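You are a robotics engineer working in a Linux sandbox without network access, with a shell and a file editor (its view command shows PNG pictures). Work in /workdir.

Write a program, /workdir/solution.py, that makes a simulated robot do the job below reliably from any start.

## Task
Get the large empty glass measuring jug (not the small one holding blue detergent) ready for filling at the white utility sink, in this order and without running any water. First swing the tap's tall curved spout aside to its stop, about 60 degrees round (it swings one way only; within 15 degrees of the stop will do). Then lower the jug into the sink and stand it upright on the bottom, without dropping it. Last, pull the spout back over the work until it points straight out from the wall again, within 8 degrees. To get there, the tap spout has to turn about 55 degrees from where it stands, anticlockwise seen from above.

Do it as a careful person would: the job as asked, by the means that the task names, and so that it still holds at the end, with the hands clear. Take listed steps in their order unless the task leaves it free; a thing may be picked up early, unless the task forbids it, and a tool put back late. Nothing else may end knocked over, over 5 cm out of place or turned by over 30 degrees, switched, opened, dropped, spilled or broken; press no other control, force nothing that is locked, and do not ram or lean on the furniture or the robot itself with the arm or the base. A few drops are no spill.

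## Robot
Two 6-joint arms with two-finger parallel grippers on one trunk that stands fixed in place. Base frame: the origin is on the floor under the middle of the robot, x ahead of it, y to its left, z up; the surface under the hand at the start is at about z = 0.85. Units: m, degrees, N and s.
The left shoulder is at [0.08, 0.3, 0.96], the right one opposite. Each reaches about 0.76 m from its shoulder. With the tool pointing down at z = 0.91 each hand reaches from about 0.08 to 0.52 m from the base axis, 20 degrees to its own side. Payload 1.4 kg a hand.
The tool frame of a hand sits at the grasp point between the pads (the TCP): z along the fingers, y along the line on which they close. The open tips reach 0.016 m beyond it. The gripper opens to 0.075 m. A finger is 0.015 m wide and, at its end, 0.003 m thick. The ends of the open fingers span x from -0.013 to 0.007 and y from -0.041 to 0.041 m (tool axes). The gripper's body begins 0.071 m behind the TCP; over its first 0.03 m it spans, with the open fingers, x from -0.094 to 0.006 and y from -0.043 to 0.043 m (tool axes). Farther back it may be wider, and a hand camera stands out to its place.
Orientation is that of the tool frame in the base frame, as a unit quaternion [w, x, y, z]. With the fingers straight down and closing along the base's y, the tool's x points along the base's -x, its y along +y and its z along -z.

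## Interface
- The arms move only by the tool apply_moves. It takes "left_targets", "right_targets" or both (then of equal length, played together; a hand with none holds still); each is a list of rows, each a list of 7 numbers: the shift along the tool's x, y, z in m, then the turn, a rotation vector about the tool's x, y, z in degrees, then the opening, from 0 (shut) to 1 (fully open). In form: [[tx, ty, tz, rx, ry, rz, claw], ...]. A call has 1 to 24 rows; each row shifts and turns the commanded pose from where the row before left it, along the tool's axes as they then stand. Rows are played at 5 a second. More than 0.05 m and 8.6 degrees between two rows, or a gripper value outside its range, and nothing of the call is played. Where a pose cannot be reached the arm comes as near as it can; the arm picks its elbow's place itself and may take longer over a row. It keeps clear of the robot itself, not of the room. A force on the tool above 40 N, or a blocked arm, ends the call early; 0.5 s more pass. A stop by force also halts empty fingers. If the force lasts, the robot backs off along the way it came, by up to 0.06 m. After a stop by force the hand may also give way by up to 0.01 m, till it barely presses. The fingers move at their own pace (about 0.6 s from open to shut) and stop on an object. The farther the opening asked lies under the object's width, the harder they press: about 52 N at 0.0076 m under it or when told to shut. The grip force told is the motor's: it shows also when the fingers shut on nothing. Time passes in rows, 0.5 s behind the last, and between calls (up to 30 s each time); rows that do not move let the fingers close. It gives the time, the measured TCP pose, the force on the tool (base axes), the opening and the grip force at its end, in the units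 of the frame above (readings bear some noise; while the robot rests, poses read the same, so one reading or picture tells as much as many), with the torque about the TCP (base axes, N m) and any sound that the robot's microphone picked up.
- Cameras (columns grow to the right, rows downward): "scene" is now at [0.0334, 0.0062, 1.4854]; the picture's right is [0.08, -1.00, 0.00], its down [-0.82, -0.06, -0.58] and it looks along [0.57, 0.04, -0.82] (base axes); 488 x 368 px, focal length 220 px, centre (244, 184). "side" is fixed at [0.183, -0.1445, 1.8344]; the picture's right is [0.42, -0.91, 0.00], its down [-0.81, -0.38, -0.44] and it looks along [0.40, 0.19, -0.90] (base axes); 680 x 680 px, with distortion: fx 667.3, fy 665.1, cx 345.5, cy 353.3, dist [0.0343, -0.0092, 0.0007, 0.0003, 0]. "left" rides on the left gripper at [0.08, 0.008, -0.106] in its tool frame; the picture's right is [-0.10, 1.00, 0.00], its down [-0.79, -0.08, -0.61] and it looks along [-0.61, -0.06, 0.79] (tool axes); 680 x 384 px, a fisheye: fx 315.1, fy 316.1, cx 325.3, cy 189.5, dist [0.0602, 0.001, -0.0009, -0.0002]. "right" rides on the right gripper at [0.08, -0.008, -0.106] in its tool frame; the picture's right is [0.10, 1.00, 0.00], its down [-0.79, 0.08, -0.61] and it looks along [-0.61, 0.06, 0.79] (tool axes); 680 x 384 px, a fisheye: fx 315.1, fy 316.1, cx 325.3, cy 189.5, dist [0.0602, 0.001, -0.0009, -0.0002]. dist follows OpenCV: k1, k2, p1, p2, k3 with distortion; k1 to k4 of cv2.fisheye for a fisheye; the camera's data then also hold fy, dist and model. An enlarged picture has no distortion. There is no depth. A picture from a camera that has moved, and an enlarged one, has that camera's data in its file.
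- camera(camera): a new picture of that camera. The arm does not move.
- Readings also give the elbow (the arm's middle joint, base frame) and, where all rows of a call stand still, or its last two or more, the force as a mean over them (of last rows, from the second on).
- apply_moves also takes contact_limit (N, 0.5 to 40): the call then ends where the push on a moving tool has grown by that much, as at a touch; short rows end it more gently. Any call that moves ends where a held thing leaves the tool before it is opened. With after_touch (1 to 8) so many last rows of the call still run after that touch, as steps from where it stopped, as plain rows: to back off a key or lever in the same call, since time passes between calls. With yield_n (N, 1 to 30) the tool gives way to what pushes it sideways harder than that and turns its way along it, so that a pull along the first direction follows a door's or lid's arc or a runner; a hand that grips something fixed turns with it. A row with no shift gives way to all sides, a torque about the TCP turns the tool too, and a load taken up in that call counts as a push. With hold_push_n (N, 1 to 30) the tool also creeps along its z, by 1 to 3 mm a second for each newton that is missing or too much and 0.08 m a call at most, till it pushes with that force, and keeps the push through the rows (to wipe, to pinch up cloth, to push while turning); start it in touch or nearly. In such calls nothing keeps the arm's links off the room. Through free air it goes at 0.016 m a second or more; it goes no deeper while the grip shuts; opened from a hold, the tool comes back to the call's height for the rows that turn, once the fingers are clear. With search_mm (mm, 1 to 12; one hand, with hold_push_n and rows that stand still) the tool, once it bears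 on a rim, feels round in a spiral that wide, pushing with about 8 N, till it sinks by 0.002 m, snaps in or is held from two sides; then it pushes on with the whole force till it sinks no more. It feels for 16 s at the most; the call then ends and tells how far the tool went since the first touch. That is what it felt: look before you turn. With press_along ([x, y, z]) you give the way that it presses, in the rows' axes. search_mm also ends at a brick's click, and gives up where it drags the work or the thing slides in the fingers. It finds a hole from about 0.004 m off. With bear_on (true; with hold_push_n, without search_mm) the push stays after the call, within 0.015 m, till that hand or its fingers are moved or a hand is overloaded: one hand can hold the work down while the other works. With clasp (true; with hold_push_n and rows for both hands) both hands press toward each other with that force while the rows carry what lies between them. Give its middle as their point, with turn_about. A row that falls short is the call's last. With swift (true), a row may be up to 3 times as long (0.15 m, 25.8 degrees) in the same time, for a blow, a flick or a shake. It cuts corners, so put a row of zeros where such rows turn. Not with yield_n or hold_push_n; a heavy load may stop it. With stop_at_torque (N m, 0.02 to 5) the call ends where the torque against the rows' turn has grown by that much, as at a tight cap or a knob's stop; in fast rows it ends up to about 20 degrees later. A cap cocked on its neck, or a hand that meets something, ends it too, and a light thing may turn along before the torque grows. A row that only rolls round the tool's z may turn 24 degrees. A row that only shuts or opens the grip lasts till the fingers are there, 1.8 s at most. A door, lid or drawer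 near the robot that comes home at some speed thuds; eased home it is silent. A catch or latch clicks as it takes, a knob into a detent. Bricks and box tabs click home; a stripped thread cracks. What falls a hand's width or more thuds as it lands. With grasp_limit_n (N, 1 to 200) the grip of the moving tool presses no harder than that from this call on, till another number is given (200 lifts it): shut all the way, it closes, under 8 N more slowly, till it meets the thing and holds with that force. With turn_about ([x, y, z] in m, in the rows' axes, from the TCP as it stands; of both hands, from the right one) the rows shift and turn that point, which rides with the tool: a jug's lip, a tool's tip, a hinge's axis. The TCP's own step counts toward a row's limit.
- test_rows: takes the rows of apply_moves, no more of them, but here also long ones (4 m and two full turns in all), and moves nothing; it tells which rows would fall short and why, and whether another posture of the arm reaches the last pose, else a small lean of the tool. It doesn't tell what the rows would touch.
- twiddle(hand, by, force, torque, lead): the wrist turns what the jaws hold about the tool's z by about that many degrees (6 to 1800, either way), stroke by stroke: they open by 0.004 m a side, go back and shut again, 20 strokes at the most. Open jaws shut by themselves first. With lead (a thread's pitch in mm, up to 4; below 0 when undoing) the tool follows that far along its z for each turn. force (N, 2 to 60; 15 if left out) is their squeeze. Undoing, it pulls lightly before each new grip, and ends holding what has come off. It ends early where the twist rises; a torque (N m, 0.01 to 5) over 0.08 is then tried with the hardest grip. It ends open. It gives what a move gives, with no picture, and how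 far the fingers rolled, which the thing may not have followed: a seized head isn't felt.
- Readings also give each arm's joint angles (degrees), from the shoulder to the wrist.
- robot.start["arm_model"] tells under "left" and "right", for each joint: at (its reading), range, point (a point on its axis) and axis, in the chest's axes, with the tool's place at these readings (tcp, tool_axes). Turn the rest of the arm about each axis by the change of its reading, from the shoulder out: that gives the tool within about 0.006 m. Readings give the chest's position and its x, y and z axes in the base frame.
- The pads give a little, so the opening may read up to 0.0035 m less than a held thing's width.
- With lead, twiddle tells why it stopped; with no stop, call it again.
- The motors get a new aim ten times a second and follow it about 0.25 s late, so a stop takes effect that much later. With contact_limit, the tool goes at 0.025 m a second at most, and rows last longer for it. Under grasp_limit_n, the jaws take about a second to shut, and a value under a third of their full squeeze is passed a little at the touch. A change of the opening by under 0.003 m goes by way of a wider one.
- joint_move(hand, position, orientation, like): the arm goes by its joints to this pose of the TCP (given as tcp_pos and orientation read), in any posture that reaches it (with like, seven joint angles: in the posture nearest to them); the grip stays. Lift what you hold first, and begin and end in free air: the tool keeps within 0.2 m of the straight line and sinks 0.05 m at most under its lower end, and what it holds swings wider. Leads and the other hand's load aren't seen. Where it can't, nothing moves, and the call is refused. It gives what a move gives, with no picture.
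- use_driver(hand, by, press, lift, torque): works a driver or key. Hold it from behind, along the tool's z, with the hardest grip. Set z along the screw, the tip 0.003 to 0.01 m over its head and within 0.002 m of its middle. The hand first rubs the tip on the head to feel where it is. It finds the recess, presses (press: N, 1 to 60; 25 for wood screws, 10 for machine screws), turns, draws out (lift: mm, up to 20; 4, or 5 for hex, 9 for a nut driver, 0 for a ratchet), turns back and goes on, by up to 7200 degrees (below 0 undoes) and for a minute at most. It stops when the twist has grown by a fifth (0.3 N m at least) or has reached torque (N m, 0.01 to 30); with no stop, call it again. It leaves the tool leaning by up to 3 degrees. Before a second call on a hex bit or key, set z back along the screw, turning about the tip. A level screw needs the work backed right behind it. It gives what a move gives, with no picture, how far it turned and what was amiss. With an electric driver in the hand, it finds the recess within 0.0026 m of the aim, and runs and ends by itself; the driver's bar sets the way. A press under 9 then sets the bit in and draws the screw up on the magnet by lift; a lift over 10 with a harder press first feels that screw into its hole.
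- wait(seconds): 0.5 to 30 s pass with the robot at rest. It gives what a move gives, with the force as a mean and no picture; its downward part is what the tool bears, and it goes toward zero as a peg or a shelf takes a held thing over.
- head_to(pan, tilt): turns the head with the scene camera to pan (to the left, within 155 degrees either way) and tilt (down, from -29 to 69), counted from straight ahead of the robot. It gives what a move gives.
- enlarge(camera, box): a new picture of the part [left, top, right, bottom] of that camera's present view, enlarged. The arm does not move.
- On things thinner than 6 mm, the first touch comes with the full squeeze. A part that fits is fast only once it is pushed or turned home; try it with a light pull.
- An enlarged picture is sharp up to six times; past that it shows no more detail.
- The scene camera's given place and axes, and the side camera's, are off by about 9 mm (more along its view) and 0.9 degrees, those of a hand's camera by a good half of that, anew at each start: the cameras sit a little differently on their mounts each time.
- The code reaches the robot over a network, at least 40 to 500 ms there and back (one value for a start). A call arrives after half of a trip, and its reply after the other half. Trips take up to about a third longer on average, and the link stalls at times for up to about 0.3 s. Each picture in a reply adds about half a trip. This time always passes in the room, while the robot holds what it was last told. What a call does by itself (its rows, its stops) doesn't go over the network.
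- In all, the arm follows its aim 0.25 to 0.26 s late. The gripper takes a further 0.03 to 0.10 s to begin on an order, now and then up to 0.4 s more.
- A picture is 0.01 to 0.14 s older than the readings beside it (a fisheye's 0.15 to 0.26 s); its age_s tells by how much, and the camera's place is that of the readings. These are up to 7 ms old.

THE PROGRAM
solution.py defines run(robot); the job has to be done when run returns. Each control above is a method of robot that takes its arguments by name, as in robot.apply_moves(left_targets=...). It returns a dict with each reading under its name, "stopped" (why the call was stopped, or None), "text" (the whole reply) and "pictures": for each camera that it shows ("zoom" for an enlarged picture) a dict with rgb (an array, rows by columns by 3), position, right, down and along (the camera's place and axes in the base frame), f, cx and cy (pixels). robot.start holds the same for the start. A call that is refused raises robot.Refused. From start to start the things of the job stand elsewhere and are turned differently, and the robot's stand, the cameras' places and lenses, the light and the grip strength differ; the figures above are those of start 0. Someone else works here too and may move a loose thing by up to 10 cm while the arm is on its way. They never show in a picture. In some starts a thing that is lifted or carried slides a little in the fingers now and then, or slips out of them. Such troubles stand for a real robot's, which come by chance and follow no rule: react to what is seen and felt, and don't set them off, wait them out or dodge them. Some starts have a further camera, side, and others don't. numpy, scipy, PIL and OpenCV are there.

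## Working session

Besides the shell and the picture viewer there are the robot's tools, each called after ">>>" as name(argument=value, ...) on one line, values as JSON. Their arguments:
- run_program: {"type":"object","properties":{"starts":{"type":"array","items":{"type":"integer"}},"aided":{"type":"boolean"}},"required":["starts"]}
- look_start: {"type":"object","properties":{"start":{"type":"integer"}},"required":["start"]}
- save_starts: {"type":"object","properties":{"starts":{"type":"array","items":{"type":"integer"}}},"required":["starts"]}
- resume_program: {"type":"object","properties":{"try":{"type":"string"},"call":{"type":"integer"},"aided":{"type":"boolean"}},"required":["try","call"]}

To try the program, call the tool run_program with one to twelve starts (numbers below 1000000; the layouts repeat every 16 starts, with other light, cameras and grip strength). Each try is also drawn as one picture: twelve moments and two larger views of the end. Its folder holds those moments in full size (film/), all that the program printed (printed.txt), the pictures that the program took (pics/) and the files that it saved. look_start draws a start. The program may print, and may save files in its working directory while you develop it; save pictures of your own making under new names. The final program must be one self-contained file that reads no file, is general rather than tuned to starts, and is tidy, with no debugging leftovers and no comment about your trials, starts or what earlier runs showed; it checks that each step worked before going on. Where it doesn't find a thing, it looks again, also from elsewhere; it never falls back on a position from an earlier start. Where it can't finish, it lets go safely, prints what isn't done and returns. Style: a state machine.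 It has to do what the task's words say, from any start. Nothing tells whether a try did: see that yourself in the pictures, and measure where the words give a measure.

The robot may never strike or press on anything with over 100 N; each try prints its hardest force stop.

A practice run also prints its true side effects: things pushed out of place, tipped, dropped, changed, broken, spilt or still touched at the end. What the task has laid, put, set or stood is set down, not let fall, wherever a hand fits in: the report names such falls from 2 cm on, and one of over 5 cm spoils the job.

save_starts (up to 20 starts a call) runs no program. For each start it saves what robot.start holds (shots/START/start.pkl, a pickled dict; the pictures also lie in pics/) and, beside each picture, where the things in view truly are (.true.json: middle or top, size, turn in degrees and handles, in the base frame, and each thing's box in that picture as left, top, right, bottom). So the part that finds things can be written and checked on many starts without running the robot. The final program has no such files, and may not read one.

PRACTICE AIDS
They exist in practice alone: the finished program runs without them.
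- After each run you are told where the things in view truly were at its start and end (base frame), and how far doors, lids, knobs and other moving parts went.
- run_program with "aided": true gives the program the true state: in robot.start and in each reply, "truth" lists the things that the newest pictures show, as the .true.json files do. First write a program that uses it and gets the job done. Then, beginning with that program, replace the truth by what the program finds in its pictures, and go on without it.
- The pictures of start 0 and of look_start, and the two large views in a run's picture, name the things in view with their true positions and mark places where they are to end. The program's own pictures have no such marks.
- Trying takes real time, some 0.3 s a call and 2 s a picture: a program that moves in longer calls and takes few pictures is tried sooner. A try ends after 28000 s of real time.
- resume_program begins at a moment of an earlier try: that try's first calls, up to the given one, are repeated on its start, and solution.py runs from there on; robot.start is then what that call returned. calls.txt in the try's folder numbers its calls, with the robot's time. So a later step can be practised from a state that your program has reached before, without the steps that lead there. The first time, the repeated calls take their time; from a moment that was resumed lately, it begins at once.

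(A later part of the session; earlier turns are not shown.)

>>> run_program(starts=[1,2,3,4,5,8], aided=true)

```text
start 1: the program ran to its end; ended at 145 s after 90 calls; force stops 0; side effects: none; picture: runs/005_start1/film.png
truly, at the start (base frame, m): tap spout middle [0.795, 0.22, 1.13], turned to 0.0 degrees (shut 0.0, open 60.0); measuring jug middle [0.576, -0.315, 0.915], turned -23.0 degrees; utility sink middle [0.633, 0.22, 0.43], turned -90.0 degrees; tumble dryer water tank middle [0.398, -0.262, 0.768], slid to 0.0 (shut 0.0, open 0.2); tumble dryer program dial middle [0.316, -0.445, 0.776], turned to -0.0 degrees (shut 0.0, open 315.0); tumble dryer power button middle [0.324, -0.6, 0.76], slid to -0.0 (shut 0.0, open 0.002)
truly, at the end (base frame, m): tap spout middle [0.795, 0.219, 1.13], turned to 0.8 degrees (shut 0.0, open 60.0); measuring jug middle [0.732, 0.207, 0.615], turned 36.0 degrees; utility sink middle [0.633, 0.22, 0.43], turned -90.0 degrees; tumble dryer program dial middle [0.316, -0.445, 0.776], turned to -0.0 degrees (shut 0.0, open 315.0); tumble dryer power button middle [0.324, -0.6, 0.76], slid to -0.0 (shut 0.0, open 0.002); tumble dryer start button middle [0.324, -0.705, 0.76], slid to -0.0 (shut 0.0, open 0.002)
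truly, parts that move: tap spout turns from 0 (shut) to 60 (open) degrees: 0 at the start, -1.7 to 54 on the way, 0.8 at the end; tumble dryer water tank slides from 0 (shut) to 200 (open) mm: 0 at the start, 0 to 0 on the way, 0 at the end; tumble dryer program dial turns from 0 (shut) to 315 (open) degrees: -0 at the start, -0 to -0 on the way, -0 at the end; tumble dryer power button slides from 0 (shut) to 2 (open) mm: -0 at the start, -0 to -0 on the way, -0 at the end; hot tap turns from 0 (shut) to 85 (open) degrees: 0 at the start, 0 to 0 on the way, 0 at the end; cold tap turns from 0 (shut) to 85 (open) degrees: -0 at the start, -0 to -0 on the way, -0 at the end; boost button slides from 0 (shut) to 3 (open) mm: -0 at the start, -0 to -0 on the way, -0 at the end; tumble dryer start button slides from 0 (shut) to 2 (open) mm: -0 at the start, -0 to -0 on the way, -0 at the end
-10.1, 5.8] w 0.0715 0.6 t 96.5  []
64 shut l [-63.72    0.725   0.948  74.   ] err [ 1.093  0.024  0.053 17.553] F [-2.2, 3.9, 5.0] w 0.0048 57.6 t 98.5  []
65 lift l [-62.783   0.71    1.046  74.   ] err [ 0.289  0.006 -0.042  5.466] F [8.4, -13.8, -0.6] w 0.0048 56.7 t 101.0  []
   JUG lifted [0.469, -0.317, 0.92] yaw -28.0 tilt 6 [0.848, 0.992]
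68 carry l [-12.153   0.613   1.076  74.   ] err [-0.196 -0.    -0.054  1.96 ] F [8.5, -1.0, -1.9] w 0.0048 57.5 t 107.5  []
   JUG carried [0.693, 0.224, 0.932] yaw 23.0 tilt 4 [0.862, 1.002]
70 lower l [-12.153   0.613   0.744  74.   ] err [-0.342  0.032 -0.037  2.86 ] F [-7.6, 3.4, 4.6] w 0.0048 57.5 t 111.0  []
   JUG lowered [0.727, 0.217, 0.62] yaw 22.0 tilt 3 [0.551, 0.689]
72 set l [-12.153   0.613   0.714  74.   ] err [-0.795  0.046 -0.014  6.187] F [-13.3, 0.7, 11.1] w 0.0055 57.4 t 112.5  []
73 set l [-12.153   0.613   0.704  74.   ] err [-1.022  0.05  -0.006  7.52 ] F [-13.6, 1.1, 10.9] w 0.0058 57.2 t 113.7  []
   JUG set [0.735, 0.207, 0.616] yaw 33.0 tilt 2 [0.548, 0.684]
   dz -0.005799999999999916
75 ease l [-12.153   0.613   0.694  74.   ] err [-1.213  0.054  0.003  8.888] F [-24.7, 1.7, 18.7] w 0.0068 57.7 t 114.7  []
76 open l [-12.153   0.613   0.694  74.   ] err [-0.593  0.055 -0.001  9.154] F [-2.8, -0.2, 3.5] w 0.0448 0.0 t 116.3  []
77 up l [-12.153   0.613   0.754  74.   ] err [-0.445  0.041 -0.023  7.018] F [4.1, -2.3, -3.9] w 0.0448 0.2 t 118.0  []
   JUG left [0.732, 0.207, 0.615] yaw 36.0 tilt 0 [0.55, 0.68]
80 park l [ 0.    0.22  1.1  40.  ] err [ 0.303  0.007 -0.065  7.729] F [0.9, -2.1, 1.1] w 0.0448 0.2 t 124.3  []
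   JUG final [0.732, 0.207, 0.615] yaw 36.0 tilt 0 [0.55, 0.68]
83 prespout l [-18.391   0.652   1.089 103.   ] err [ 0.196 -0.002 -0.011  6.983] F [-7.5, 3.1, -0.4] w 0.0678 0.0 t 128.6  []
84 in l [-18.391   0.742   1.089 103.   ] err [ 0.221 -0.004  0.002  7.813] F [-15.5, 4.0, 0.4] w 0.0678 0.1 t 130.3  []
85 grip l [-18.391   0.742   1.089 103.   ] err [-0.387 -0.003  0.     7.592] F [-4.3, 1.7, 1.7] w 0.0219 16.4 t 135.3  []
86 swing l [ -6.111   0.631   1.089 103.   ] err [-1.673  0.001 -0.002 10.272] F [5.0, -3.0, 0.7] w 0.0217 17.5 t 139.3  []
   SPOUT 1.0
88 open l [ -6.111   0.631   1.089 103.   ] err [-0.369  0.002 -0.011  8.221] F [3.9, -1.1, -0.1] w 0.0525 0.2 t 141.0  []
89 away l [ 0.    0.22  1.1  40.  ] err [ 0.206  0.002 -0.072  6.82 ] F [0.5, -1.9, -0.6] w 0.0525 0.0 t 145.0  []
   SPOUT back 0.8
..................................................

start 2: the program ran to its end; ended at 191 s after 89 calls; force stops 1, the hardest at 52 N; side effects: none; picture: runs/005_start2/film.png
truly, at the start (base frame, m): tap spout middle [0.795, 0.27, 1.13], turned to 0.0 degrees (shut 0.0, open 60.0); measuring jug middle [0.49, -0.209, 0.915], turned 100.0 degrees; utility sink middle [0.633, 0.27, 0.43], turned -90.0 degrees; tumble dryer program dial middle [0.316, -0.395, 0.776], turned to -0.0 degrees (shut 0.0, open 315.0); tumble dryer water tank middle [0.398, -0.212, 0.768], slid to 0.0 (shut 0.0, open 0.2); tumble dryer power button middle [0.324, -0.55, 0.76], slid to -0.0 (shut 0.0, open 0.002); tumble dryer start button middle [0.324, -0.655, 0.76], slid to -0.0 (shut 0.0, open 0.002)
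truly, at the end (base frame, m): tap spout middle [0.795, 0.265, 1.13], turned to 3.4 degrees (shut 0.0, open 60.0); measuring jug middle [0.653, 0.263, 0.615], turned 137.0 degrees; utility sink middle [0.633, 0.27, 0.43], turned -90.0 degrees; tumble dryer power button middle [0.324, -0.55, 0.76], slid to -0.0 (shut 0.0, open 0.002); tumble dryer start button middle [0.324, -0.655, 0.76], slid to -0.0 (shut 0.0, open 0.002); tumble dryer program dial middle [0.316, -0.395, 0.776], turned to -0.0 degrees (shut 0.0, open 315.0)
truly, parts that move: tap spout turns from 0 (shut) to 60 (open) degrees: 0 at the start, 0 to 59.9 on the way, 3.4 at the end; tumble dryer program dial turns from 0 (shut) to 315 (open) degrees: -0 at the start, -0 to -0 on the way, -0 at the end; tumble dryer water tank slides from 0 (shut) to 200 (open) mm: 0 at the start, 0 to 0 on the way, 0 at the end; tumble dryer power button slides from 0 (shut) to 2 (open) mm: -0 at the start, -0 to -0 on the way, -0 at the end; tumble dryer start button slides from 0 (shut) to 2 (open) mm: -0 at the start, -0 to -0 on the way, -0 at the end; hot tap turns from 0 (shut) to 85 (open) degrees: 0 at the start, 0 to 0 on the way, 0 at the end; cold tap turns from 0 (shut) to 85 (open) degrees: -0 at the start, -0 to -0 on the way, -0 at the end; boost button slides from 0 (shut) to 3 (open) mm: -0 at the start, -0 to -0 on the way, -0 at the end
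anded pose is now the measured one ['stops so far: 1, the hardest at 52 N']
   JUG lowered [0.535, 0.075, 0.828] yaw 114.0 tilt 4 [0.758, 0.899]
70 set l [-7.377  0.593  0.67  40.   ] err [-1.485  0.015 -0.006  1.141] F [-12.5, 2.0, 4.7] w 0.0067 53.6 t 145.6  ['stops so far: 1, the hardest at 52 N']
71 set l [-7.377  0.593  0.66  40.   ] err [-1.502  0.014 -0.006  0.634] F [-6.6, 0.4, 1.8] w 0.0067 53.9 t 147.1  ['stops so far: 1, the hardest at 52 N']
72 set l [-7.377  0.593  0.65  40.   ] err [-1.49   0.02   0.003  1.712] F [-4.8, 0.6, 2.0] w 0.0067 53.7 t 148.7  ['stops so far: 1, the hardest at 52 N']
   JUG set [0.651, 0.264, 0.616] yaw 138.0 tilt 2 [0.548, 0.684]
   dz -0.007200000000000095
74 ease l [-7.377  0.593  0.649 40.   ] err [-1.48   0.02   0.004  1.712] F [-7.3, 1.4, 4.3] w 0.0067 54.3 t 150.8  ['stops so far: 1, the hardest at 52 N']
75 open l [-7.377  0.593  0.649 40.   ] err [-1.602  0.02   0.004  1.627] F [0.8, -0.8, 0.1] w 0.0445 0.0 t 153.8  ['stops so far: 1, the hardest at 52 N']
76 up l [-7.377  0.593  0.709 40.   ] err [-1.275  0.022 -0.005  3.09 ] F [3.7, -1.1, -2.7] w 0.0445 0.1 t 156.1  ['stops so far: 1, the hardest at 52 N']
   JUG left [0.653, 0.263, 0.615] yaw 137.0 tilt 0 [0.55, 0.68]
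79 park l [ 0.    0.22  1.1  40.  ] err [-0.052  0.002 -0.02   3.835] F [0.7, -1.6, 1.5] w 0.0445 0.0 t 164.0  ['stops so far: 1, the hardest at 52 N']
   JUG final [0.653, 0.263, 0.615] yaw 137.0 tilt 0 [0.55, 0.68]
82 prespout l [-15.154   0.658   1.089 103.   ] err [-0.037 -0.004  0.01   3.252] F [-7.7, 2.2, 1.7] w 0.0675 0.2 t 170.0  ['stops so far: 1, the hardest at 52 N']
83 in l [-15.154   0.748   1.089 103.   ] err [ 0.029 -0.003  0.021  4.229] F [-16.3, 3.7, -0.3] w 0.0675 0.1 t 172.3  ['stops so far: 1, the hardest at 52 N']
84 grip l [-15.154   0.748   1.089 103.   ] err [ 0.11  -0.003  0.021  4.143] F [-5.3, 1.5, 0.8] w 0.0245 16.9 t 177.5  ['stops so far: 1, the hardest at 52 N']
85 swing l [ -1.539   0.628   1.089 103.   ] err [-3.667 -0.003  0.018  6.114] F [-3.5, -4.8, -0.2] w 0.0229 18.4 t 182.1  ['stops so far: 1, the hardest at 52 N']
   SPOUT 10.3
87 open l [ -1.539   0.628   1.089 103.   ] err [-0.787 -0.002  0.013  5.125] F [0.9, 0.4, -0.3] w 0.0529 0.3 t 184.9  ['stops so far: 1, the hardest at 52 N']
88 away l [ 0.    0.22  1.1  40.  ] err [ 0.    -0.    -0.024  3.112] F [0.7, 1.8, -3.6] w 0.0529 0.1 t 189.6  ['stops so far: 1, the hardest at 52 N']
   SPOUT back 3.4
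..................................................

start 3: the program ran to its end; ended at 155 s after 88 calls; force stops 0; side effects: none; picture: runs/005_start3/film.png
truly, at the start (base frame, m): tap spout middle [0.795, 0.27, 1.13], turned to 0.0 degrees (shut 0.0, open 60.0); measuring jug middle [0.674, -0.21, 0.915], turned -13.0 degrees; utility sink middle [0.633, 0.27, 0.43], turned -90.0 degrees; tumble dryer water tank middle [0.398, -0.212, 0.768], slid to 0.0 (shut 0.0, open 0.2); tumble dryer program dial middle [0.316, -0.395, 0.776], turned to -0.0 degrees (shut 0.0, open 315.0); tumble dryer power button middle [0.324, -0.55, 0.76], slid to -0.0 (shut 0.0, open 0.002); tumble dryer start button middle [0.324, -0.655, 0.76], slid to -0.0 (shut 0.0, open 0.002)
truly, at the end (base frame, m): tap spout middle [0.831, 0.204, 1.13], turned to 57.4 degrees (shut 0.0, open 60.0); measuring jug middle [0.603, 0.122, 0.615], turned 58.0 degrees; utility sink middle [0.633, 0.27, 0.43], turned -90.0 degrees; tumble dryer power button middle [0.324, -0.55, 0.76], slid to -0.0 (shut 0.0, open 0.002); tumble dryer start button middle [0.324, -0.655, 0.76], slid to -0.0 (shut 0.0, open 0.002); tumble dryer program dial middle [0.316, -0.395, 0.776], turned to -0.0 degrees (shut 0.0, open 315.0); detergent jug middle [0.43, -0.841, 0.893], turned 90.0 degrees
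truly, parts that move: tap spout turns from 0 (shut) to 60 (open) degrees: 0 at the start, -0.8 to 57.4 on the way, 57.4 at the end; tumble dryer water tank slides from 0 (shut) to 200 (open) mm: 0 at the start, 0 to 0 on the way, 0 at the end; tumble dryer program dial turns from 0 (shut) to 315 (open) degrees: -0 at the start, -0 to -0 on the way, -0 at the end; tumble dryer power button slides from 0 (shut) to 2 (open) mm: -0 at the start, -0 to -0 on the way, -0 at the end; tumble dryer start button slides from 0 (shut) to 2 (open) mm: -0 at the start, -0 to -0 on the way, -0 at the end; hot tap turns from 0 (shut) to 85 (open) degrees: 0 at the start, 0 to 0 on the way, 0 at the end; cold tap turns from 0 (shut) to 85 (open) degrees: -0 at the start, -0 to -0 on the way, -0 at the end; boost button slides from 0 (shut) to 3 (open) mm: -0 at the start, -0 to -0 on the way, -0 at the end
 [0.413, -0.112, 0.974] yaw 27.0 tilt 1 [0.908, 1.04]
65 carry l [-7.377  0.593  1.032 41.   ] err [-17.97   -0.021  -0.017  -2.996] F [0.8, -1.1, -1.0] w 0.0068 50.4 t 112.7  ["left hand out of reach, approached as far as the arm can: row 14 (row 14: the arm can't take that pose from this posture; short by 0.012 m and 1.0 degrees)"]
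   JUG carried [0.594, 0.124, 0.975] yaw 59.0 tilt 1 [0.909, 1.042]
67 lower l [-7.377  0.593  0.7   41.   ] err [-18.16   -0.03   -0.009  -2.505] F [-4.8, 1.3, 0.7] w 0.0067 49.8 t 116.5  []
   JUG lowered [0.592, 0.126, 0.657] yaw 59.0 tilt 2 [0.59, 0.723]
69 set l [-7.377  0.593  0.67  41.   ] err [-18.072  -0.029  -0.008  -2.249] F [-4.6, 1.3, 0.4] w 0.0067 50.5 t 118.3  []
70 set l [-7.377  0.593  0.66  41.   ] err [-18.093  -0.027  -0.007  -2.143] F [-3.7, 1.6, 0.7] w 0.0067 49.5 t 119.6  []
71 set l [-7.377  0.593  0.65  41.   ] err [-18.087  -0.023   0.001  -1.518] F [-5.6, 2.4, 6.4] w 0.0067 50.0 t 120.9  []
   JUG set [0.599, 0.123, 0.617] yaw 59.0 tilt 3 [0.549, 0.685]
   dz -0.008900000000000019
73 ease l [-7.377  0.593  0.647 41.   ] err [-18.077  -0.022   0.004  -1.437] F [-8.5, 2.7, 7.5] w 0.0067 50.1 t 122.1  []
74 open l [-7.377  0.593  0.647 41.   ] err [-18.055  -0.017   0.005   0.088] F [-4.1, 0.6, 3.2] w 0.0447 0.1 t 123.8  []
75 up l [-7.377  0.593  0.707 41.   ] err [-17.946  -0.018  -0.009  -0.184] F [5.3, -3.8, -4.9] w 0.0447 0.1 t 125.7  []
   JUG left [0.603, 0.122, 0.615] yaw 58.0 tilt 0 [0.55, 0.68]
78 park l [ 0.    0.22  1.1  40.  ] err [-16.702  -0.013   0.002   0.767] F [-0.2, -2.2, 2.1] w 0.0447 0.1 t 132.4  []
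   JUG final [0.603, 0.122, 0.615] yaw 58.0 tilt 0 [0.55, 0.68]
81 prespout l [-14.974   0.65    1.089 103.   ] err [-17.755  -0.019   0.002  -0.139] F [-7.6, 4.8, -0.1] w 0.0676 0.0 t 137.1  []
82 in l [-14.974   0.74    1.089 103.   ] err [-17.813  -0.02    0.006   0.83 ] F [-12.1, 9.2, -0.4] w 0.0676 0.1 t 138.9  []
83 grip l [-14.974   0.74    1.089 103.   ] err [-17.834  -0.019   0.005   0.83 ] F [-4.6, 3.5, 0.0] w 0.0 0.1 t 143.8  []
84 swing l [ -1.539   0.628   1.089 103.   ] err [-17.808  -0.015  -0.008  -0.524] F [2.0, -0.7, -1.4] w 0.0 0.0 t 148.0  []
   SPOUT 57.4
86 open l [ -1.539   0.628   1.089 103.   ] err [-17.743  -0.015  -0.008  -0.52 ] F [3.6, -2.5, -1.0] w 0.0528 0.0 t 150.2  []
87 away l [ 0.    0.22  1.1  40.  ] err [-17.679  -0.016  -0.004   0.316] F [-1.4, 0.1, -3.2] w 0.0528 0.1 t 154.3  []
   SPOUT back 57.4
..................................................

start 4: the program ran to its end; ended at 142 s after 88 calls; force stops 0; side effects: none; picture: runs/005_start4/film.png
truly, at the start (base frame, m): tap spout middle [0.795, 0.17, 1.13], turned to 0.0 degrees (shut 0.0, open 60.0); measuring jug middle [0.669, -0.387, 0.915], turned 6.0 degrees; utility sink middle [0.633, 0.17, 0.43], turned -90.0 degrees; tumble dryer water tank middle [0.398, -0.312, 0.768], slid to 0.0 (shut 0.0, open 0.2); tumble dryer program dial middle [0.316, -0.495, 0.776], turned to -0.0 degrees (shut 0.0, open 315.0); tumble dryer power button middle [0.324, -0.65, 0.76], slid to -0.0 (shut 0.0, open 0.002)
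truly, at the end (base frame, m): tap spout middle [0.795, 0.165, 1.13], turned to 3.4 degrees (shut 0.0, open 60.0); measuring jug middle [0.658, 0.181, 0.615], turned 59.0 degrees; utility sink middle [0.633, 0.17, 0.43], turned -90.0 degrees; tumble dryer program dial middle [0.316, -0.495, 0.776], turned to -0.0 degrees (shut 0.0, open 315.0); tumble dryer power button middle [0.324, -0.65, 0.76], slid to -0.0 (shut 0.0, open 0.002); tumble dryer start button middle [0.324, -0.755, 0.76], slid to -0.0 (shut 0.0, open 0.002)
truly, parts that move: tap spout turns from 0 (shut) to 60 (open) degrees: 0 at the start, -0.4 to 53.4 on the way, 3.4 at the end; tumble dryer water tank slides from 0 (shut) to 200 (open) mm: 0 at the start, 0 to 0 on the way, 0 at the end; tumble dryer program dial turns from 0 (shut) to 315 (open) degrees: -0 at the start, -0 to -0 on the way, -0 at the end; tumble dryer power button slides from 0 (shut) to 2 (open) mm: -0 at the start, -0 to -0 on the way, -0 at the end; hot tap turns from 0 (shut) to 85 (open) degrees: 0 at the start, 0 to 0 on the way, 0 at the end; cold tap turns from 0 (shut) to 85 (open) degrees: -0 at the start, -0 to -0 on the way, -0 at the end; boost button slides from 0 (shut) to 3 (open) mm: -0 at the start, -0 to -0 on the way, -0 at the end; tumble dryer start button slides from 0 (shut) to 2 (open) mm: -0 at the start, -0 to -0 on the way, -0 at the end
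  1.31 ] F [-1.7, 4.4, 1.9] w 0.011 51.6 t 95.0  []
63 lift l [-62.927   0.637   1.043  58.   ] err [ 0.07  -0.003 -0.035 -4.35 ] F [-0.4, 0.6, -5.3] w 0.0101 52.1 t 97.4  []
   JUG lifted [0.399, -0.228, 0.953] yaw 14.0 tilt 4 [0.882, 1.024]
65 carry l [-16.793   0.61    1.044  58.   ] err [-0.078 -0.004 -0.028 -4.2  ] F [1.9, -0.7, -1.5] w 0.0101 52.1 t 102.5  []
   JUG carried [0.649, 0.184, 0.967] yaw 60.0 tilt 4 [0.896, 1.037]
67 lower l [-16.793   0.61    0.712  58.   ] err [-0.181 -0.012 -0.014 -3.317] F [-5.3, 0.2, 2.7] w 0.0101 51.8 t 106.1  []
   JUG lowered [0.64, 0.187, 0.651] yaw 60.0 tilt 4 [0.581, 0.721]
69 set l [-16.793   0.61    0.682  58.   ] err [-0.171 -0.011 -0.013 -3.301] F [-4.6, 0.0, 3.1] w 0.0101 52.1 t 107.7  []
70 set l [-16.793   0.61    0.672  58.   ] err [-0.179 -0.008 -0.009 -2.526] F [-3.8, 1.2, 1.8] w 0.01 51.9 t 108.8  []
71 set l [-16.793   0.61    0.662  58.   ] err [-0.143 -0.001  0.001 -0.962] F [-5.6, 1.0, 4.5] w 0.01 51.8 t 110.1  []
   JUG set [0.654, 0.184, 0.616] yaw 60.0 tilt 3 [0.547, 0.686]
   dz -0.009400000000000075
73 ease l [-16.793   0.61    0.658  58.   ] err [-0.101  0.002  0.004 -0.455] F [-2.6, 1.0, 3.6] w 0.01 52.1 t 111.0  []
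74 open l [-16.793   0.61    0.658  58.   ] err [-0.167  0.002  0.004 -0.455] F [0.0, -0.5, -0.8] w 0.0451 0.0 t 113.2  []
75 up l [-16.793   0.61    0.718  58.   ] err [-0.103  0.001 -0.007 -0.048] F [5.1, -2.1, -4.4] w 0.0451 0.0 t 114.8  []
   JUG left [0.658, 0.181, 0.615] yaw 59.0 tilt 0 [0.55, 0.68]
78 park l [ 0.    0.22  1.1  40.  ] err [0.204 0.005 0.    0.71 ] F [0.7, -2.1, 0.0] w 0.0451 0.0 t 121.6  []
   JUG final [0.658, 0.181, 0.615] yaw 59.0 tilt 0 [0.55, 0.68]
81 prespout l [-21.988   0.669   1.089 103.   ] err [ 0.145 -0.003 -0.001 -0.449] F [-7.4, 3.1, -0.1] w 0.0672 0.1 t 126.1  []
82 in l [-21.988   0.759   1.089 103.   ] err [ 0.09  -0.002  0.007  0.72 ] F [-13.2, 5.9, -1.8] w 0.0672 0.1 t 127.9  []
83 grip l [-21.988   0.759   1.089 103.   ] err [-0.042 -0.002  0.006  0.677] F [-1.3, 0.8, 0.9] w 0.0229 19.8 t 131.9  []
84 swing l [-10.606   0.638   1.089 103.   ] err [-2.563  0.001  0.004  1.527] F [-2.1, -3.4, 0.3] w 0.0234 19.4 t 135.9  []
   SPOUT 6.2
86 open l [-10.606   0.638   1.089 103.   ] err [-0.88   0.001  0.004  1.649] F [2.9, -1.3, 0.4] w 0.0531 0.2 t 137.7  []
87 away l [ 0.    0.22  1.1  40.  ] err [-0.052  0.001 -0.003  0.24 ] F [-0.7, -2.3, -4.0] w 0.0531 0.1 t 141.7  []
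   SPOUT back 3.4
..................................................

start 5: the program ran to its end; ended at 129 s after 74 calls; force stops 0; side effects: none; picture: runs/005_start5/film.png
truly, at the start (base frame, m): tap spout middle [0.795, 0.22, 1.13], turned to 0.0 degrees (shut 0.0, open 60.0); measuring jug middle [0.429, -0.212, 0.915], turned 125.0 degrees; utility sink middle [0.633, 0.22, 0.43], turned -90.0 degrees; tumble dryer water tank middle [0.398, -0.262, 0.768], slid to 0.0 (shut 0.0, open 0.2); tumble dryer program dial middle [0.316, -0.445, 0.776], turned to -0.0 degrees (shut 0.0, open 315.0)
truly, at the end (base frame, m): tap spout middle [0.795, 0.213, 1.13], turned to 5.3 degrees (shut 0.0, open 60.0); measuring jug middle [0.628, 0.217, 0.615], turned -178.0 degrees; utility sink middle [0.633, 0.22, 0.43], turned -90.0 degrees; tumble dryer program dial middle [0.316, -0.445, 0.776], turned to -0.0 degrees (shut 0.0, open 315.0); tumble dryer power button middle [0.324, -0.6, 0.76], slid to -0.0 (shut 0.0, open 0.002); tumble dryer start button middle [0.324, -0.705, 0.76], slid to -0.0 (shut 0.0, open 0.002)
truly, parts that move: tap spout turns from 0 (shut) to 60 (open) degrees: 0 at the start, 0 to 59.1 on the way, 5.3 at the end; tumble dryer water tank slides from 0 (shut) to 200 (open) mm: 0 at the start, 0 to 0 on the way, 0 at the end; tumble dryer program dial turns from 0 (shut) to 315 (open) degrees: -0 at the start, -0 to -0 on the way, -0 at the end; hot tap turns from 0 (shut) to 85 (open) degrees: 0 at the start, 0 to 0 on the way, 0 at the end; cold tap turns from 0 (shut) to 85 (open) degrees: -0 at the start, -0 to -0 on the way, -0 at the end; boost button slides from 0 (shut) to 3 (open) mm: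 -0 at the start, -0 to -0 on the way, -0 at the end; tumble dryer power button slides from 0 (shut) to 2 (open) mm: -0 at the start, -0 to -0 on the way, -0 at the end; tumble dryer start button slides from 0 (shut) to 2 (open) mm: -0 at the start, -0 to -0 on the way, -0 at the end
   ] err [-0.232 -0.001  0.007  0.69 ] F [-3.6, 3.9, 0.3] w 0.0068 51.7 t 77.9  []
49 lift l [-52.793   0.596   1.039  49.   ] err [ 0.102 -0.003 -0.028 -3.761] F [-0.2, 0.9, -3.9] w 0.007 51.6 t 80.5  []
   JUG lifted [0.36, -0.187, 0.963] yaw 133.0 tilt 3 [0.894, 1.033]
51 carry l [-3.291  0.6    1.037 49.   ] err [ 0.164 -0.006 -0.025 -3.834] F [5.2, 0.1, 1.5] w 0.007 51.6 t 85.7  []
   JUG carried [0.62, 0.219, 0.971] yaw -177.0 tilt 2 [0.903, 1.04]
53 lower l [-3.291  0.6    0.705 49.   ] err [ 0.041 -0.016 -0.015 -3.471] F [-6.4, 0.3, 1.2] w 0.007 52.1 t 89.6  []
   JUG lowered [0.61, 0.22, 0.65] yaw -177.0 tilt 2 [0.582, 0.718]
55 set l [-3.291  0.6    0.675 49.   ] err [-0.046 -0.014 -0.013 -3.067] F [-5.9, 1.0, 1.2] w 0.0069 51.9 t 91.5  []
56 set l [-3.291  0.6    0.665 49.   ] err [-0.002 -0.011 -0.009 -2.704] F [-5.8, 1.4, 1.9] w 0.0069 51.9 t 92.8  []
57 set l [-3.291  0.6    0.655 49.   ] err [-0.064 -0.005 -0.    -1.209] F [-5.1, 0.8, 4.2] w 0.0069 52.3 t 94.1  []
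   JUG set [0.622, 0.218, 0.615] yaw -177.0 tilt 1 [0.549, 0.681]
   dz -0.010300000000000087
59 ease l [-3.291  0.6    0.651 49.   ] err [-0.102 -0.002  0.004 -0.591] F [-4.4, 0.6, 4.3] w 0.0069 52.0 t 95.4  []
60 open l [-3.291  0.6    0.651 49.   ] err [-0.15  -0.001  0.004 -0.59 ] F [-0.8, 0.3, -0.6] w 0.0446 0.0 t 98.0  []
61 up l [-3.291  0.6    0.711 49.   ] err [-0.022 -0.001 -0.009 -0.079] F [7.5, -1.1, -5.9] w 0.0446 0.0 t 99.9  []
   JUG left [0.628, 0.217, 0.615] yaw -178.0 tilt 0 [0.55, 0.68]
64 park l [ 0.    0.22  1.1  40.  ] err [-0.54   0.003  0.001  0.602] F [1.7, 0.0, 3.1] w 0.0446 0.0 t 106.7  []
   JUG final [0.628, 0.217, 0.615] yaw -178.0 tilt 0 [0.55, 0.68]
67 prespout l [-18.73    0.668   1.089 103.   ] err [-0.143 -0.002 -0.001 -0.518] F [-9.3, 3.3, -0.6] w 0.0678 0.0 t 111.7  []
68 in l [-18.73    0.758   1.089 103.   ] err [-0.185 -0.003  0.005  0.55 ] F [-7.2, 2.2, -0.7] w 0.0678 0.1 t 113.6  []
69 grip l [-18.73    0.758   1.089 103.   ] err [ 0.331 -0.003  0.006  0.583] F [-2.4, 2.3, 1.3] w 0.0232 17.8 t 117.8  []
70 swing l [ -6.111   0.631   1.089 103.   ] err [-3.19  -0.001  0.003  1.149] F [-2.1, -4.3, -0.3] w 0.0218 20.9 t 122.4  []
   SPOUT 9.8
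72 open l [ -6.111   0.631   1.089 103.   ] err [-0.952 -0.001  0.003  1.028] F [1.9, -1.1, 0.3] w 0.053 0.4 t 124.5  []
73 away l [ 0.    0.22  1.1  40.  ] err [-0.417 -0.    -0.003  0.132] F [-1.3, -2.4, -5.0] w 0.0529 0.0 t 128.6  []
   SPOUT back 5.3
..................................................

start 8: the program ran to its end; ended at 133 s after 75 calls; force stops 0; side effects: none; picture: runs/005_start8/film.png
truly, at the start (base frame, m): tap spout middle [0.795, 0.17, 1.13], turned to 0.0 degrees (shut 0.0, open 60.0); measuring jug middle [0.511, -0.365, 0.915], turned 135.0 degrees; utility sink middle [0.633, 0.17, 0.43], turned -90.0 degrees; tumble dryer water tank middle [0.398, -0.312, 0.768], slid to 0.0 (shut 0.0, open 0.2); tumble dryer program dial middle [0.316, -0.495, 0.776], turned to -0.0 degrees (shut 0.0, open 315.0); tumble dryer power button middle [0.324, -0.65, 0.76], slid to -0.0 (shut 0.0, open 0.002)
truly, at the end (base frame, m): tap spout middle [0.795, 0.168, 1.13], turned to 1.7 degrees (shut 0.0, open 60.0); measuring jug middle [0.625, 0.175, 0.615], turned -170.0 degrees; utility sink middle [0.633, 0.17, 0.43], turned -90.0 degrees; tumble dryer program dial middle [0.316, -0.495, 0.776], turned to -0.0 degrees (shut 0.0, open 315.0); tumble dryer power button middle [0.324, -0.65, 0.76], slid to -0.0 (shut 0.0, open 0.002); tumble dryer start button middle [0.324, -0.755, 0.76], slid to -0.0 (shut 0.0, open 0.002)
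truly, parts that move: tap spout turns from 0 (shut) to 60 (open) degrees: 0 at the start, -0.4 to 50 on the way, 1.7 at the end; tumble dryer water tank slides from 0 (shut) to 200 (open) mm: 0 at the start, 0 to 0 on the way, 0 at the end; tumble dryer program dial turns from 0 (shut) to 315 (open) degrees: -0 at the start, -0 to -0 on the way, -0 at the end; tumble dryer power button slides from 0 (shut) to 2 (open) mm: -0 at the start, -0 to -0 on the way, -0 at the end; hot tap turns from 0 (shut) to 85 (open) degrees: 0 at the start, 0 to 0 on the way, 0 at the end; cold tap turns from 0 (shut) to 85 (open) degrees: -0 at the start, -0 to -0 on the way, -0 at the end; boost button slides from 0 (shut) to 3 (open) mm: -0 at the start, -0 to -0 on the way, -0 at the end; tumble dryer start button slides from 0 (shut) to 2 (open) mm: -0 at the start, -0 to -0 on the way, -0 at the end
0.323  0.003  0.014  1.943] F [1.2, -2.6, 2.4] w 0.0124 53.3 t 81.1  []
50 lift l [-55.258   0.638   1.043  58.   ] err [-0.121 -0.003 -0.032 -3.772] F [7.5, -9.6, -0.1] w 0.0119 52.7 t 83.7  []
   JUG lifted [0.365, -0.214, 0.954] yaw 143.0 tilt 5 [0.882, 1.027]
52 carry l [-8.059  0.61   1.048 58.   ] err [ 0.104 -0.004 -0.026 -3.625] F [13.8, -2.5, 1.6] w 0.0119 53.1 t 89.3  []
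   JUG carried [0.617, 0.176, 0.971] yaw -170.0 tilt 5 [0.899, 1.042]
54 lower l [-8.059  0.61   0.716 58.   ] err [ 0.091 -0.013 -0.013 -3.109] F [-4.1, 0.3, 1.0] w 0.0119 52.8 t 93.2  []
   JUG lowered [0.609, 0.177, 0.653] yaw -170.0 tilt 4 [0.583, 0.724]
56 set l [-8.059  0.61   0.686 58.   ] err [ 0.154 -0.012 -0.013 -3.109] F [-6.1, 0.3, 2.3] w 0.0119 52.9 t 95.0  []
57 set l [-8.059  0.61   0.676 58.   ] err [ 0.142 -0.009 -0.008 -2.336] F [-5.4, 0.0, 1.7] w 0.0119 52.9 t 96.4  []
58 set l [-8.059  0.61   0.666 58.   ] err [ 0.057 -0.002  0.001 -0.88 ] F [-5.0, -0.4, 3.6] w 0.0119 53.0 t 97.7  []
   JUG set [0.622, 0.175, 0.617] yaw -170.0 tilt 2 [0.55, 0.684]
   dz -0.009000000000000119
60 ease l [-8.059  0.61   0.663 58.   ] err [ 0.008 -0.     0.004 -0.456] F [-4.7, 0.5, 4.1] w 0.0119 53.2 t 99.0  []
61 open l [-8.059  0.61   0.663 58.   ] err [-0.024  0.     0.004 -0.197] F [-4.6, 0.4, 4.0] w 0.0451 0.1 t 100.9  []
62 up l [-8.059  0.61   0.723 58.   ] err [-0.012 -0.001 -0.008 -0.097] F [4.6, -1.8, -4.1] w 0.0451 0.0 t 102.9  []
   JUG left [0.625, 0.175, 0.615] yaw -170.0 tilt 0 [0.55, 0.68]
65 park l [ 0.    0.22  1.1  40.  ] err [-0.129  0.003  0.001  0.348] F [0.6, -0.2, 1.4] w 0.0451 0.1 t 109.9  []
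   JUG final [0.625, 0.175, 0.615] yaw -170.0 tilt 0 [0.55, 0.68]
68 prespout l [-21.728   0.657   1.089 103.   ] err [ 0.109 -0.003  0.001 -0.341] F [-8.5, 3.9, 0.0] w 0.0668 0.1 t 114.9  []
69 in l [-21.728   0.747   1.089 103.   ] err [ 0.086 -0.001  0.007  0.656] F [-15.0, 6.6, -1.0] w 0.0668 0.1 t 117.0  []
70 grip l [-21.728   0.747   1.089 103.   ] err [-0.195 -0.001  0.007  0.619] F [5.3, -2.3, 1.0] w 0.0224 15.8 t 121.9  []
71 swing l [-10.606   0.638   1.089 103.   ] err [-1.734  0.002  0.004  1.2  ] F [6.2, -3.3, 0.4] w 0.022 19.1 t 126.1  []
   SPOUT 2.7
73 open l [-10.606   0.638   1.089 103.   ] err [-0.402  0.002  0.001  0.513] F [3.4, -0.5, -0.8] w 0.0522 0.4 t 128.1  []
74 away l [ 0.    0.22  1.1  40.  ] err [-0.208  0.001 -0.002 -0.122] F [-0.7, 0.3, -4.4] w 0.0522 0.1 t 132.3  []
   SPOUT back 1.7
..................................................
```

```bash
cd /workdir/runs; for s in 1 2 3; do echo == $s; grep -nE 'JUG|stopped|reach|far |near |down |settle|lift' 005_start$s/printed.txt | sed -n '1,200p' | cut -c1-260 | awk -v s=$s '{ if (s==1 && NR<=27 || s==2 && NR>=12 && NR<=28 || s==3 && NR>=12 && NR<=25) print }'; done; for s in 4 5 8; do echo == $s; grep JUG 005_start$s/printed.txt | cut -c1-70 | sed -n '1,9p' | tr '\n' ';' | tr -s ' '; echo; done
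```

```text
== 1
13:16 open l [-18.933   0.767   1.089 103.   ] err [-0.136 -0.007  0.035  5.134] F [2.8, -0.6, -2.3] w 0.0523 0.1 t 28.9  ['left hand out of reach, approached as far as the arm can: row 1 (row 1: the arm is stretched; short by 0.0 m and 7.0 degrees)']
16:   JUG seen [0.576, -0.315, 0.915] yaw -23.0 tilt 0 [0.85, 0.98]
17:21 far r [-0.74   0.377  1.07  35.   ] err [-0.037 -0.001 -0.002 -0.087] F [1.0, -0.3, 0.9] w 0.071 0.1 t 37.8  []
18:   JUG far [0.576, -0.315, 0.915] yaw -23.0 tilt 0 [0.85, 0.98]
19:23 near r [ 4.584  0.477  1.01  35.   ] err [-0.125  0.     0.007  0.784] F [1.5, 0.0, 3.1] w 0.071 0.0 t 39.5  []
20:   JUG near [0.576, -0.315, 0.915] yaw -23.0 tilt 0 [0.85, 0.98]
21:25 down r [ 4.584  0.497  0.96  35.   ] err [-0.191  0.     0.007  0.563] F [0.2, -0.5, 1.4] w 0.071 0.0 t 41.4  []
22:26 settle r [ 4.775  0.497  0.952 35.   ] err [-0.294 -0.     0.006  0.308] F [1.3, -0.4, 2.0] w 0.071 0.1 t 42.2  []
24:28 lift r [ 4.584  0.467  1.004 35.   ] err [ 0.064 -0.001 -0.012 -1.957] F [8.8, 0.6, 0.3] w 0.006 56.8 t 46.2  []
25:   JUG lifted [0.548, -0.318, 0.952] yaw -19.0 tilt 4 [0.882, 1.021]
27:   JUG carried [0.417, -0.217, 0.953] yaw -2.0 tilt 4 [0.884, 1.023]
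31:   JUG set [0.423, -0.215, 0.918] yaw -2.0 tilt 3 [0.849, 0.987]
36:   JUG left [0.424, -0.216, 0.915] yaw -2.0 tilt 0 [0.85, 0.98]
38:   JUG seen [0.424, -0.216, 0.915] yaw -2.0 tilt 0 [0.85, 0.98]
39:43 far l [-56.424   0.503   1.07   37.   ] err [ 0.332  0.    -0.044  6.222] F [-2.7, 7.3, -3.3] w 0.071 0.0 t 66.8  []
40:   JUG far [0.424, -0.216, 0.915] yaw -2.0 tilt 0 [0.85, 0.98]
41:45 near l [-60.689   0.603   1.014  49.   ] err [ 1.157  0.012 -0.012  9.058] F [-0.8, 0.7, 5.6] w 0.0709 0.2 t 68.5  []
42:   JUG near [0.437, -0.262, 0.915] yaw -9.0 tilt 0 [0.85, 0.98]
43:47 down l [-61.526   0.666   0.964  49.   ] err [ 1.424  0.01  -0.029  6.112] F [-6.6, 13.7, -2.3] w 0.0709 0.2 t 71.0  []
44:48 settle l [-62.951   0.656   0.992  49.   ] err [ 1.184  0.008 -0.051  4.199] F [5.9, -9.6, 0.9] w 0.0709 0.0 t 72.0  []
46:50 lift l [-61.526   0.636   1.039  49.   ] err [ 0.445  0.006 -0.049  4.779] F [0.6, -2.3, -0.7] w 0.0 40.8 t 76.0  []
47:   JUG lifted [0.451, -0.327, 0.915] yaw -20.0 tilt 0 [0.85, 0.98]
50:   JUG seen [0.451, -0.327, 0.915] yaw -20.0 tilt 0 [0.85, 0.98]
51:58 far l [-59.129   0.62    1.07   59.   ] err [ 0.305  0.    -0.036  5.971] F [-6.6, 10.4, -3.8] w 0.0712 0.0 t 91.9  []
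52:   JUG far [0.451, -0.327, 0.915] yaw -20.0 tilt 0 [0.85, 0.98]
53:60 near l [-62.783   0.72    1.021  74.   ] err [ 0.727  0.003 -0.027  5.304] F [-7.2, 13.7, 0.4] w 0.0712 0.2 t 93.6  []
54:   JUG near [0.451, -0.327, 0.915] yaw -20.0 tilt 0 [0.85, 0.98]
== 2
30:   JUG far [0.384, -0.177, 0.915] yaw 86.0 tilt 0 [0.85, 0.98]
31:36 near r [ 9.576  0.318  1.01  35.   ] err [-0.049  0.     0.005  0.627] F [1.6, 0.1, 4.3] w 0.071 0.0 t 78.3  []
32:   JUG near [0.384, -0.177, 0.915] yaw 86.0 tilt 0 [0.85, 0.98]
33:38 down r [ 9.576  0.338  0.96  35.   ] err [0.148 0.    0.005 0.295] F [-0.2, -0.1, 1.8] w 0.071 0.1 t 81.2  []
34:39 settle r [ 9.429  0.338  0.954 35.   ] err [0.103 0.001 0.005 0.307] F [-0.4, 0.4, 2.4] w 0.071 0.1 t 82.4  []
36:41 lift r [ 9.576  0.308  1.004 35.   ] err [-0.157 -0.004 -0.008 -2.046] F [1.6, 0.7, -2.6] w 0.005 53.8 t 87.2  []
37:   JUG lifted [0.349, -0.183, 0.957] yaw 86.0 tilt 4 [0.886, 1.027]
39:   JUG carried [0.386, -0.152, 0.955] yaw 90.0 tilt 3 [0.885, 1.025]
43:   JUG set [0.398, -0.148, 0.918] yaw 90.0 tilt 3 [0.85, 0.986]
48:   JUG left [0.398, -0.145, 0.915] yaw 90.0 tilt 0 [0.85, 0.98]
50:   JUG seen [0.398, -0.145, 0.915] yaw 90.0 tilt 0 [0.85, 0.98]
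51:56 far l [-54.104   0.459   1.07   35.   ] err [ 0.096 -0.001  0.002  0.348] F [1.5, -0.4, 1.6] w 0.0711 0.0 t 113.9  []
52:   JUG far [0.398, -0.145, 0.915] yaw 90.0 tilt 0 [0.85, 0.98]
53:58 near l [-58.681   0.559   1.011  40.   ] err [ 0.201 -0.001  0.004  0.173] F [3.6, -2.7, 3.3] w 0.0711 0.1 t 116.7  []
54:   JUG near [0.398, -0.145, 0.915] yaw 90.0 tilt 0 [0.85, 0.98]
55:60 down l [-58.681   0.579   0.961  40.   ] err [ 0.032 -0.001  0.01   0.794] F [1.2, 0.0, 1.9] w 0.0711 0.0 t 119.6  []
56:61 settle l [-58.713   0.58    0.951  40.   ] err [ 0.125 -0.001  0.009  0.594] F [0.8, -1.1, 2.5] w 0.0711 0.1 t 120.9  []
== 3
30:   JUG far [0.736, -0.299, 0.915] yaw -19.0 tilt 0 [0.85, 0.98]
31:37 near r [ 4.739  0.641  1.017 57.   ] err [-0.173  0.021 -0.018  0.795] F [2.3, 0.5, 2.0] w 0.0711 0.2 t 69.3  []
32:   JUG near [0.736, -0.299, 0.915] yaw -19.0 tilt 0 [0.85, 0.98]
33:39 down r [ 4.739  0.661  0.967 57.   ] err [-0.223  0.021 -0.015  0.795] F [-5.5, 0.1, -0.1] w 0.071 0.1 t 71.5  []
34:40 settle r [ 4.963  0.64   0.982 57.   ] err [-0.305  0.025 -0.029  0.389] F [14.0, 0.2, 2.1] w 0.071 0.1 t 72.4  []
36:42 lift r [ 4.739  0.631  1.012 57.   ] err [-0.049  0.016 -0.055 -4.232] F [17.3, 1.7, 0.4] w 0.0165 49.9 t 76.2  []
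37:   JUG lifted [0.709, -0.297, 0.919] yaw -23.0 tilt 3 [0.85, 0.988]
39:   JUG carried [0.426, -0.167, 0.925] yaw 1.0 tilt 1 [0.859, 0.99]
42:   JUG set [0.446, -0.159, 0.923] yaw 1.0 tilt 8 [0.848, 0.999]
47:   JUG left [0.432, -0.157, 0.915] yaw 12.0 tilt 0 [0.85, 0.98]
49:   JUG seen [0.432, -0.157, 0.915] yaw 12.0 tilt 0 [0.85, 0.98]
50:56 far l [-52.79    0.462   1.07   35.   ] err [ 0.174 -0.001  0.002  0.622] F [-4.7, 7.4, -5.4] w 0.0708 0.0 t 99.2  []
51:   JUG far [0.432, -0.157, 0.915] yaw 12.0 tilt 0 [0.85, 0.98]
52:58 near l [-57.342   0.562   1.011  41.   ] err [ 0.16   0.    -0.003 -0.627] F [4.6, -6.7, 3.9] w 0.0708 0.1 t 101.2  []
== 4
 JUG seen [0.669, -0.387, 0.915] yaw 6.0 tilt 0 [0.85, 0.98]; JUG far [0.669, -0.387, 0.915] yaw 6.0 tilt 0 [0.85, 0.98]; JUG near [0.59, -0.403, 0.915] yaw 5.0 tilt 0 [0.85, 0.98]; JUG lifted [0.528, -0.438, 0.915] yaw -20.0 tilt 0 [0.85, 0.98]; JUG seen [0.528, -0.438, 0.915] yaw -20.0 tilt 0 [0.85, 0.98]; JUG far [0.528, -0.438, 0.915] yaw -20.0 tilt 0 [0.85, 0.98]; JUG near [0.528, -0.438, 0.915] yaw -20.0 tilt 0 [0.85, 0.98]; JUG lifted [0.497, -0.432, 0.949] yaw -18.0 tilt 3 [0.879, 1.019]; JUG carried [0.415, -0.267, 0.952] yaw 6.0 tilt 3 [0.882, 1.021];
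== 5
 JUG seen [0.428, -0.212, 0.915] yaw 124.0 tilt 0 [0.85, 0.98]; JUG far [0.428, -0.212, 0.915] yaw 124.0 tilt 0 [0.85, 0.98]; JUG near [0.428, -0.212, 0.915] yaw 124.0 tilt 0 [0.85, 0.98]; JUG lifted [0.394, -0.217, 0.946] yaw 126.0 tilt 2 [0.878, 1.014]; JUG carried [0.377, -0.207, 0.944] yaw 128.0 tilt 3 [0.876, 1.013]; JUG set [0.383, -0.203, 0.915] yaw 128.0 tilt 1 [0.849, 0.982]; JUG left [0.385, -0.204, 0.915] yaw 127.0 tilt 0 [0.85, 0.98]; JUG seen [0.385, -0.204, 0.915] yaw 127.0 tilt 0 [0.85, 0.98]; JUG far [0.385, -0.204, 0.915] yaw 127.0 tilt 0 [0.85, 0.98];
== 8
 JUG seen [0.511, -0.365, 0.915] yaw 135.0 tilt 0 [0.85, 0.98]; JUG far [0.511, -0.365, 0.915] yaw 135.0 tilt 0 [0.85, 0.98]; JUG near [0.511, -0.365, 0.915] yaw 135.0 tilt 0 [0.85, 0.98]; JUG lifted [0.479, -0.359, 0.951] yaw 136.0 tilt 2 [0.882, 1.02]; JUG carried [0.374, -0.26, 0.954] yaw 149.0 tilt 2 [0.886, 1.022]; JUG set [0.379, -0.258, 0.915] yaw 149.0 tilt 0 [0.85, 0.981]; JUG left [0.38, -0.258, 0.915] yaw 149.0 tilt 0 [0.85, 0.98]; JUG seen [0.38, -0.258, 0.915] yaw 149.0 tilt 0 [0.85, 0.98]; JUG far [0.38, -0.258, 0.915] yaw 149.0 tilt 0 [0.85, 0.98];
```

```bash
cd /workdir/runs; for s in 1 2 3; do echo == $s; grep -nE 'stopped|reach|blocked|left the|slip' 005_start$s/printed.txt | sed 's/F \[[^]]*\]//' | cut -c1-420; done; echo; for s in 2 3; do grep -E 'JUG|lift' 005_start$s/printed.txt | head -7 | cut -c1-120; echo; done; grep -A4 -E '^6[0-9] lift' 005_start2/printed.txt | cut -c1-130;  grep -h SPOUT 005_start*/printed.txt | tr -s ' \n' ' '
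```

```text
== 1
13:16 open l [-18.933   0.767   1.089 103.   ] err [-0.136 -0.007  0.035  5.134]  w 0.0523 0.1 t 28.9  ['left hand out of reach, approached as far as the arm can: row 1 (row 1: the arm is stretched; short by 0.0 m and 7.0 degrees)']
== 2
60:65 carry l [-7.377  0.593  1.032 40.   ] err [-24.622  -0.027  -0.009  -2.086]  w 0.0067 53.8 t 130.4  ["left hand out of reach, approached as far as the arm can: row 12 (row 12: the arm can't take that pose from this posture; short by 0.012 m and 1.0 degrees)"]
62:67 lower l [-7.377  0.593  0.7   40.   ] err [-24.355  -0.047   0.162  -3.951]  w 0.0067 54.1 t 134.6 stopped in row 12 (left hand): the force on the tool passed its limit at 52 N (the readings are from after the stop); the commanded pose is now the measured one ['stops so far: 1, the hardest at 52 N']
== 3
24:28 lift r [ 8.335  0.602  1.008 45.   ] err [-0.173  0.023 -0.022  0.533]  w 0.0001 38.2 t 51.0  ['right hand out of reach, approached as far as the arm can: row 4 (row 4: the arm is stretched; short by 0.011 m and 0.0 degrees)']
59:65 carry l [-7.377  0.593  1.032 41.   ] err [-17.97   -0.021  -0.017  -2.996]  w 0.0068 50.4 t 112.7  ["left hand out of reach, approached as far as the arm can: row 14 (row 14: the arm can't take that pose from this posture; short by 0.012 m and 1.0 degrees)"]

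   JUG seen [0.49, -0.209, 0.915] yaw 100.0 tilt 0 [0.85, 0.98]
   JUG far [0.49, -0.209, 0.915] yaw 100.0 tilt 0 [0.85, 0.98]
   JUG near [0.407, -0.182, 0.915] yaw 102.0 tilt 0 [0.85, 0.98]
28 lift r [ 8.097  0.335  1.004 35.   ] err [0.274 0.004 0.001 0.394] F [2.7, 1.0, 1.3] w 0.0002 41.5 t 61.9  []
   JUG lifted [0.384, -0.177, 0.915] yaw 86.0 tilt 0 [0.85, 0.98]
   JUG seen [0.384, -0.177, 0.915] yaw 86.0 tilt 0 [0.85, 0.98]
   JUG far [0.384, -0.177, 0.915] yaw 86.0 tilt 0 [0.85, 0.98]

   JUG seen [0.674, -0.21, 0.915] yaw -13.0 tilt 0 [0.85, 0.98]
   JUG far [0.674, -0.21, 0.915] yaw -13.0 tilt 0 [0.85, 0.98]
   JUG near [0.708, -0.26, 0.915] yaw -14.0 tilt 0 [0.85, 0.98]
28 lift r [ 8.335  0.602  1.008 45.   ] err [-0.173  0.023 -0.022  0.533] F [-2.1, -1.5, 0.1] w 0.0001 38.2 t 51.0  ['ri
   JUG lifted [0.736, -0.299, 0.915] yaw -19.0 tilt 0 [0.85, 0.98]
   JUG seen [0.736, -0.299, 0.915] yaw -19.0 tilt 0 [0.85, 0.98]
   JUG far [0.736, -0.299, 0.915] yaw -19.0 tilt 0 [0.85, 0.98]

63 lift l [-58.681   0.549   1.036  40.   ] err [-0.003 -0.003 -0.023 -3.22 ] F [-1.8, 1.3, -5.2] w 0.0065 54.0 t 126.0  []
   JUG lifted [0.378, -0.12, 0.973] yaw 87.0 tilt 4 [0.903, 1.044]
65 carry l [-7.377  0.593  1.032 40.   ] err [-24.622  -0.027  -0.009  -2.086] F [2.9, -2.5, -1.9] w 0.0067 53.8 t 130.4  ["left h
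   JUG carried [0.549, 0.057, 0.985] yaw 114.0 tilt 3 [0.916, 1.054]
67 lower l [-7.377  0.593  0.7   40.   ] err [-24.355  -0.047   0.162  -3.951] F [-0.4, -0.4, 0.6] w 0.0067 54.1 t 134.6 stopped i
 SPOUT start 0.0 SPOUT 53.9 SPOUT aside 53.5 SPOUT 1.0 SPOUT back 0.8 SPOUT start 0.0 SPOUT 59.9 SPOUT aside 59.9 SPOUT 10.3 SPOUT back 3.4 SPOUT start 0.0 SPOUT 57.4 SPOUT aside 57.4 SPOUT 57.4 SPOUT back 57.4 SPOUT start 0.0 SPOUT 53.4 SPOUT aside 53.4 SPOUT 6.2 SPOUT back 3.4 SPOUT start 0.0 SPOUT 59.0 SPOUT aside 58.5 SPOUT 9.8 SPOUT back 5.3 SPOUT start 0.0 SPOUT 50.0 SPOUT aside 49.8 SPOUT 2.7 SPOUT back 1.7 
```

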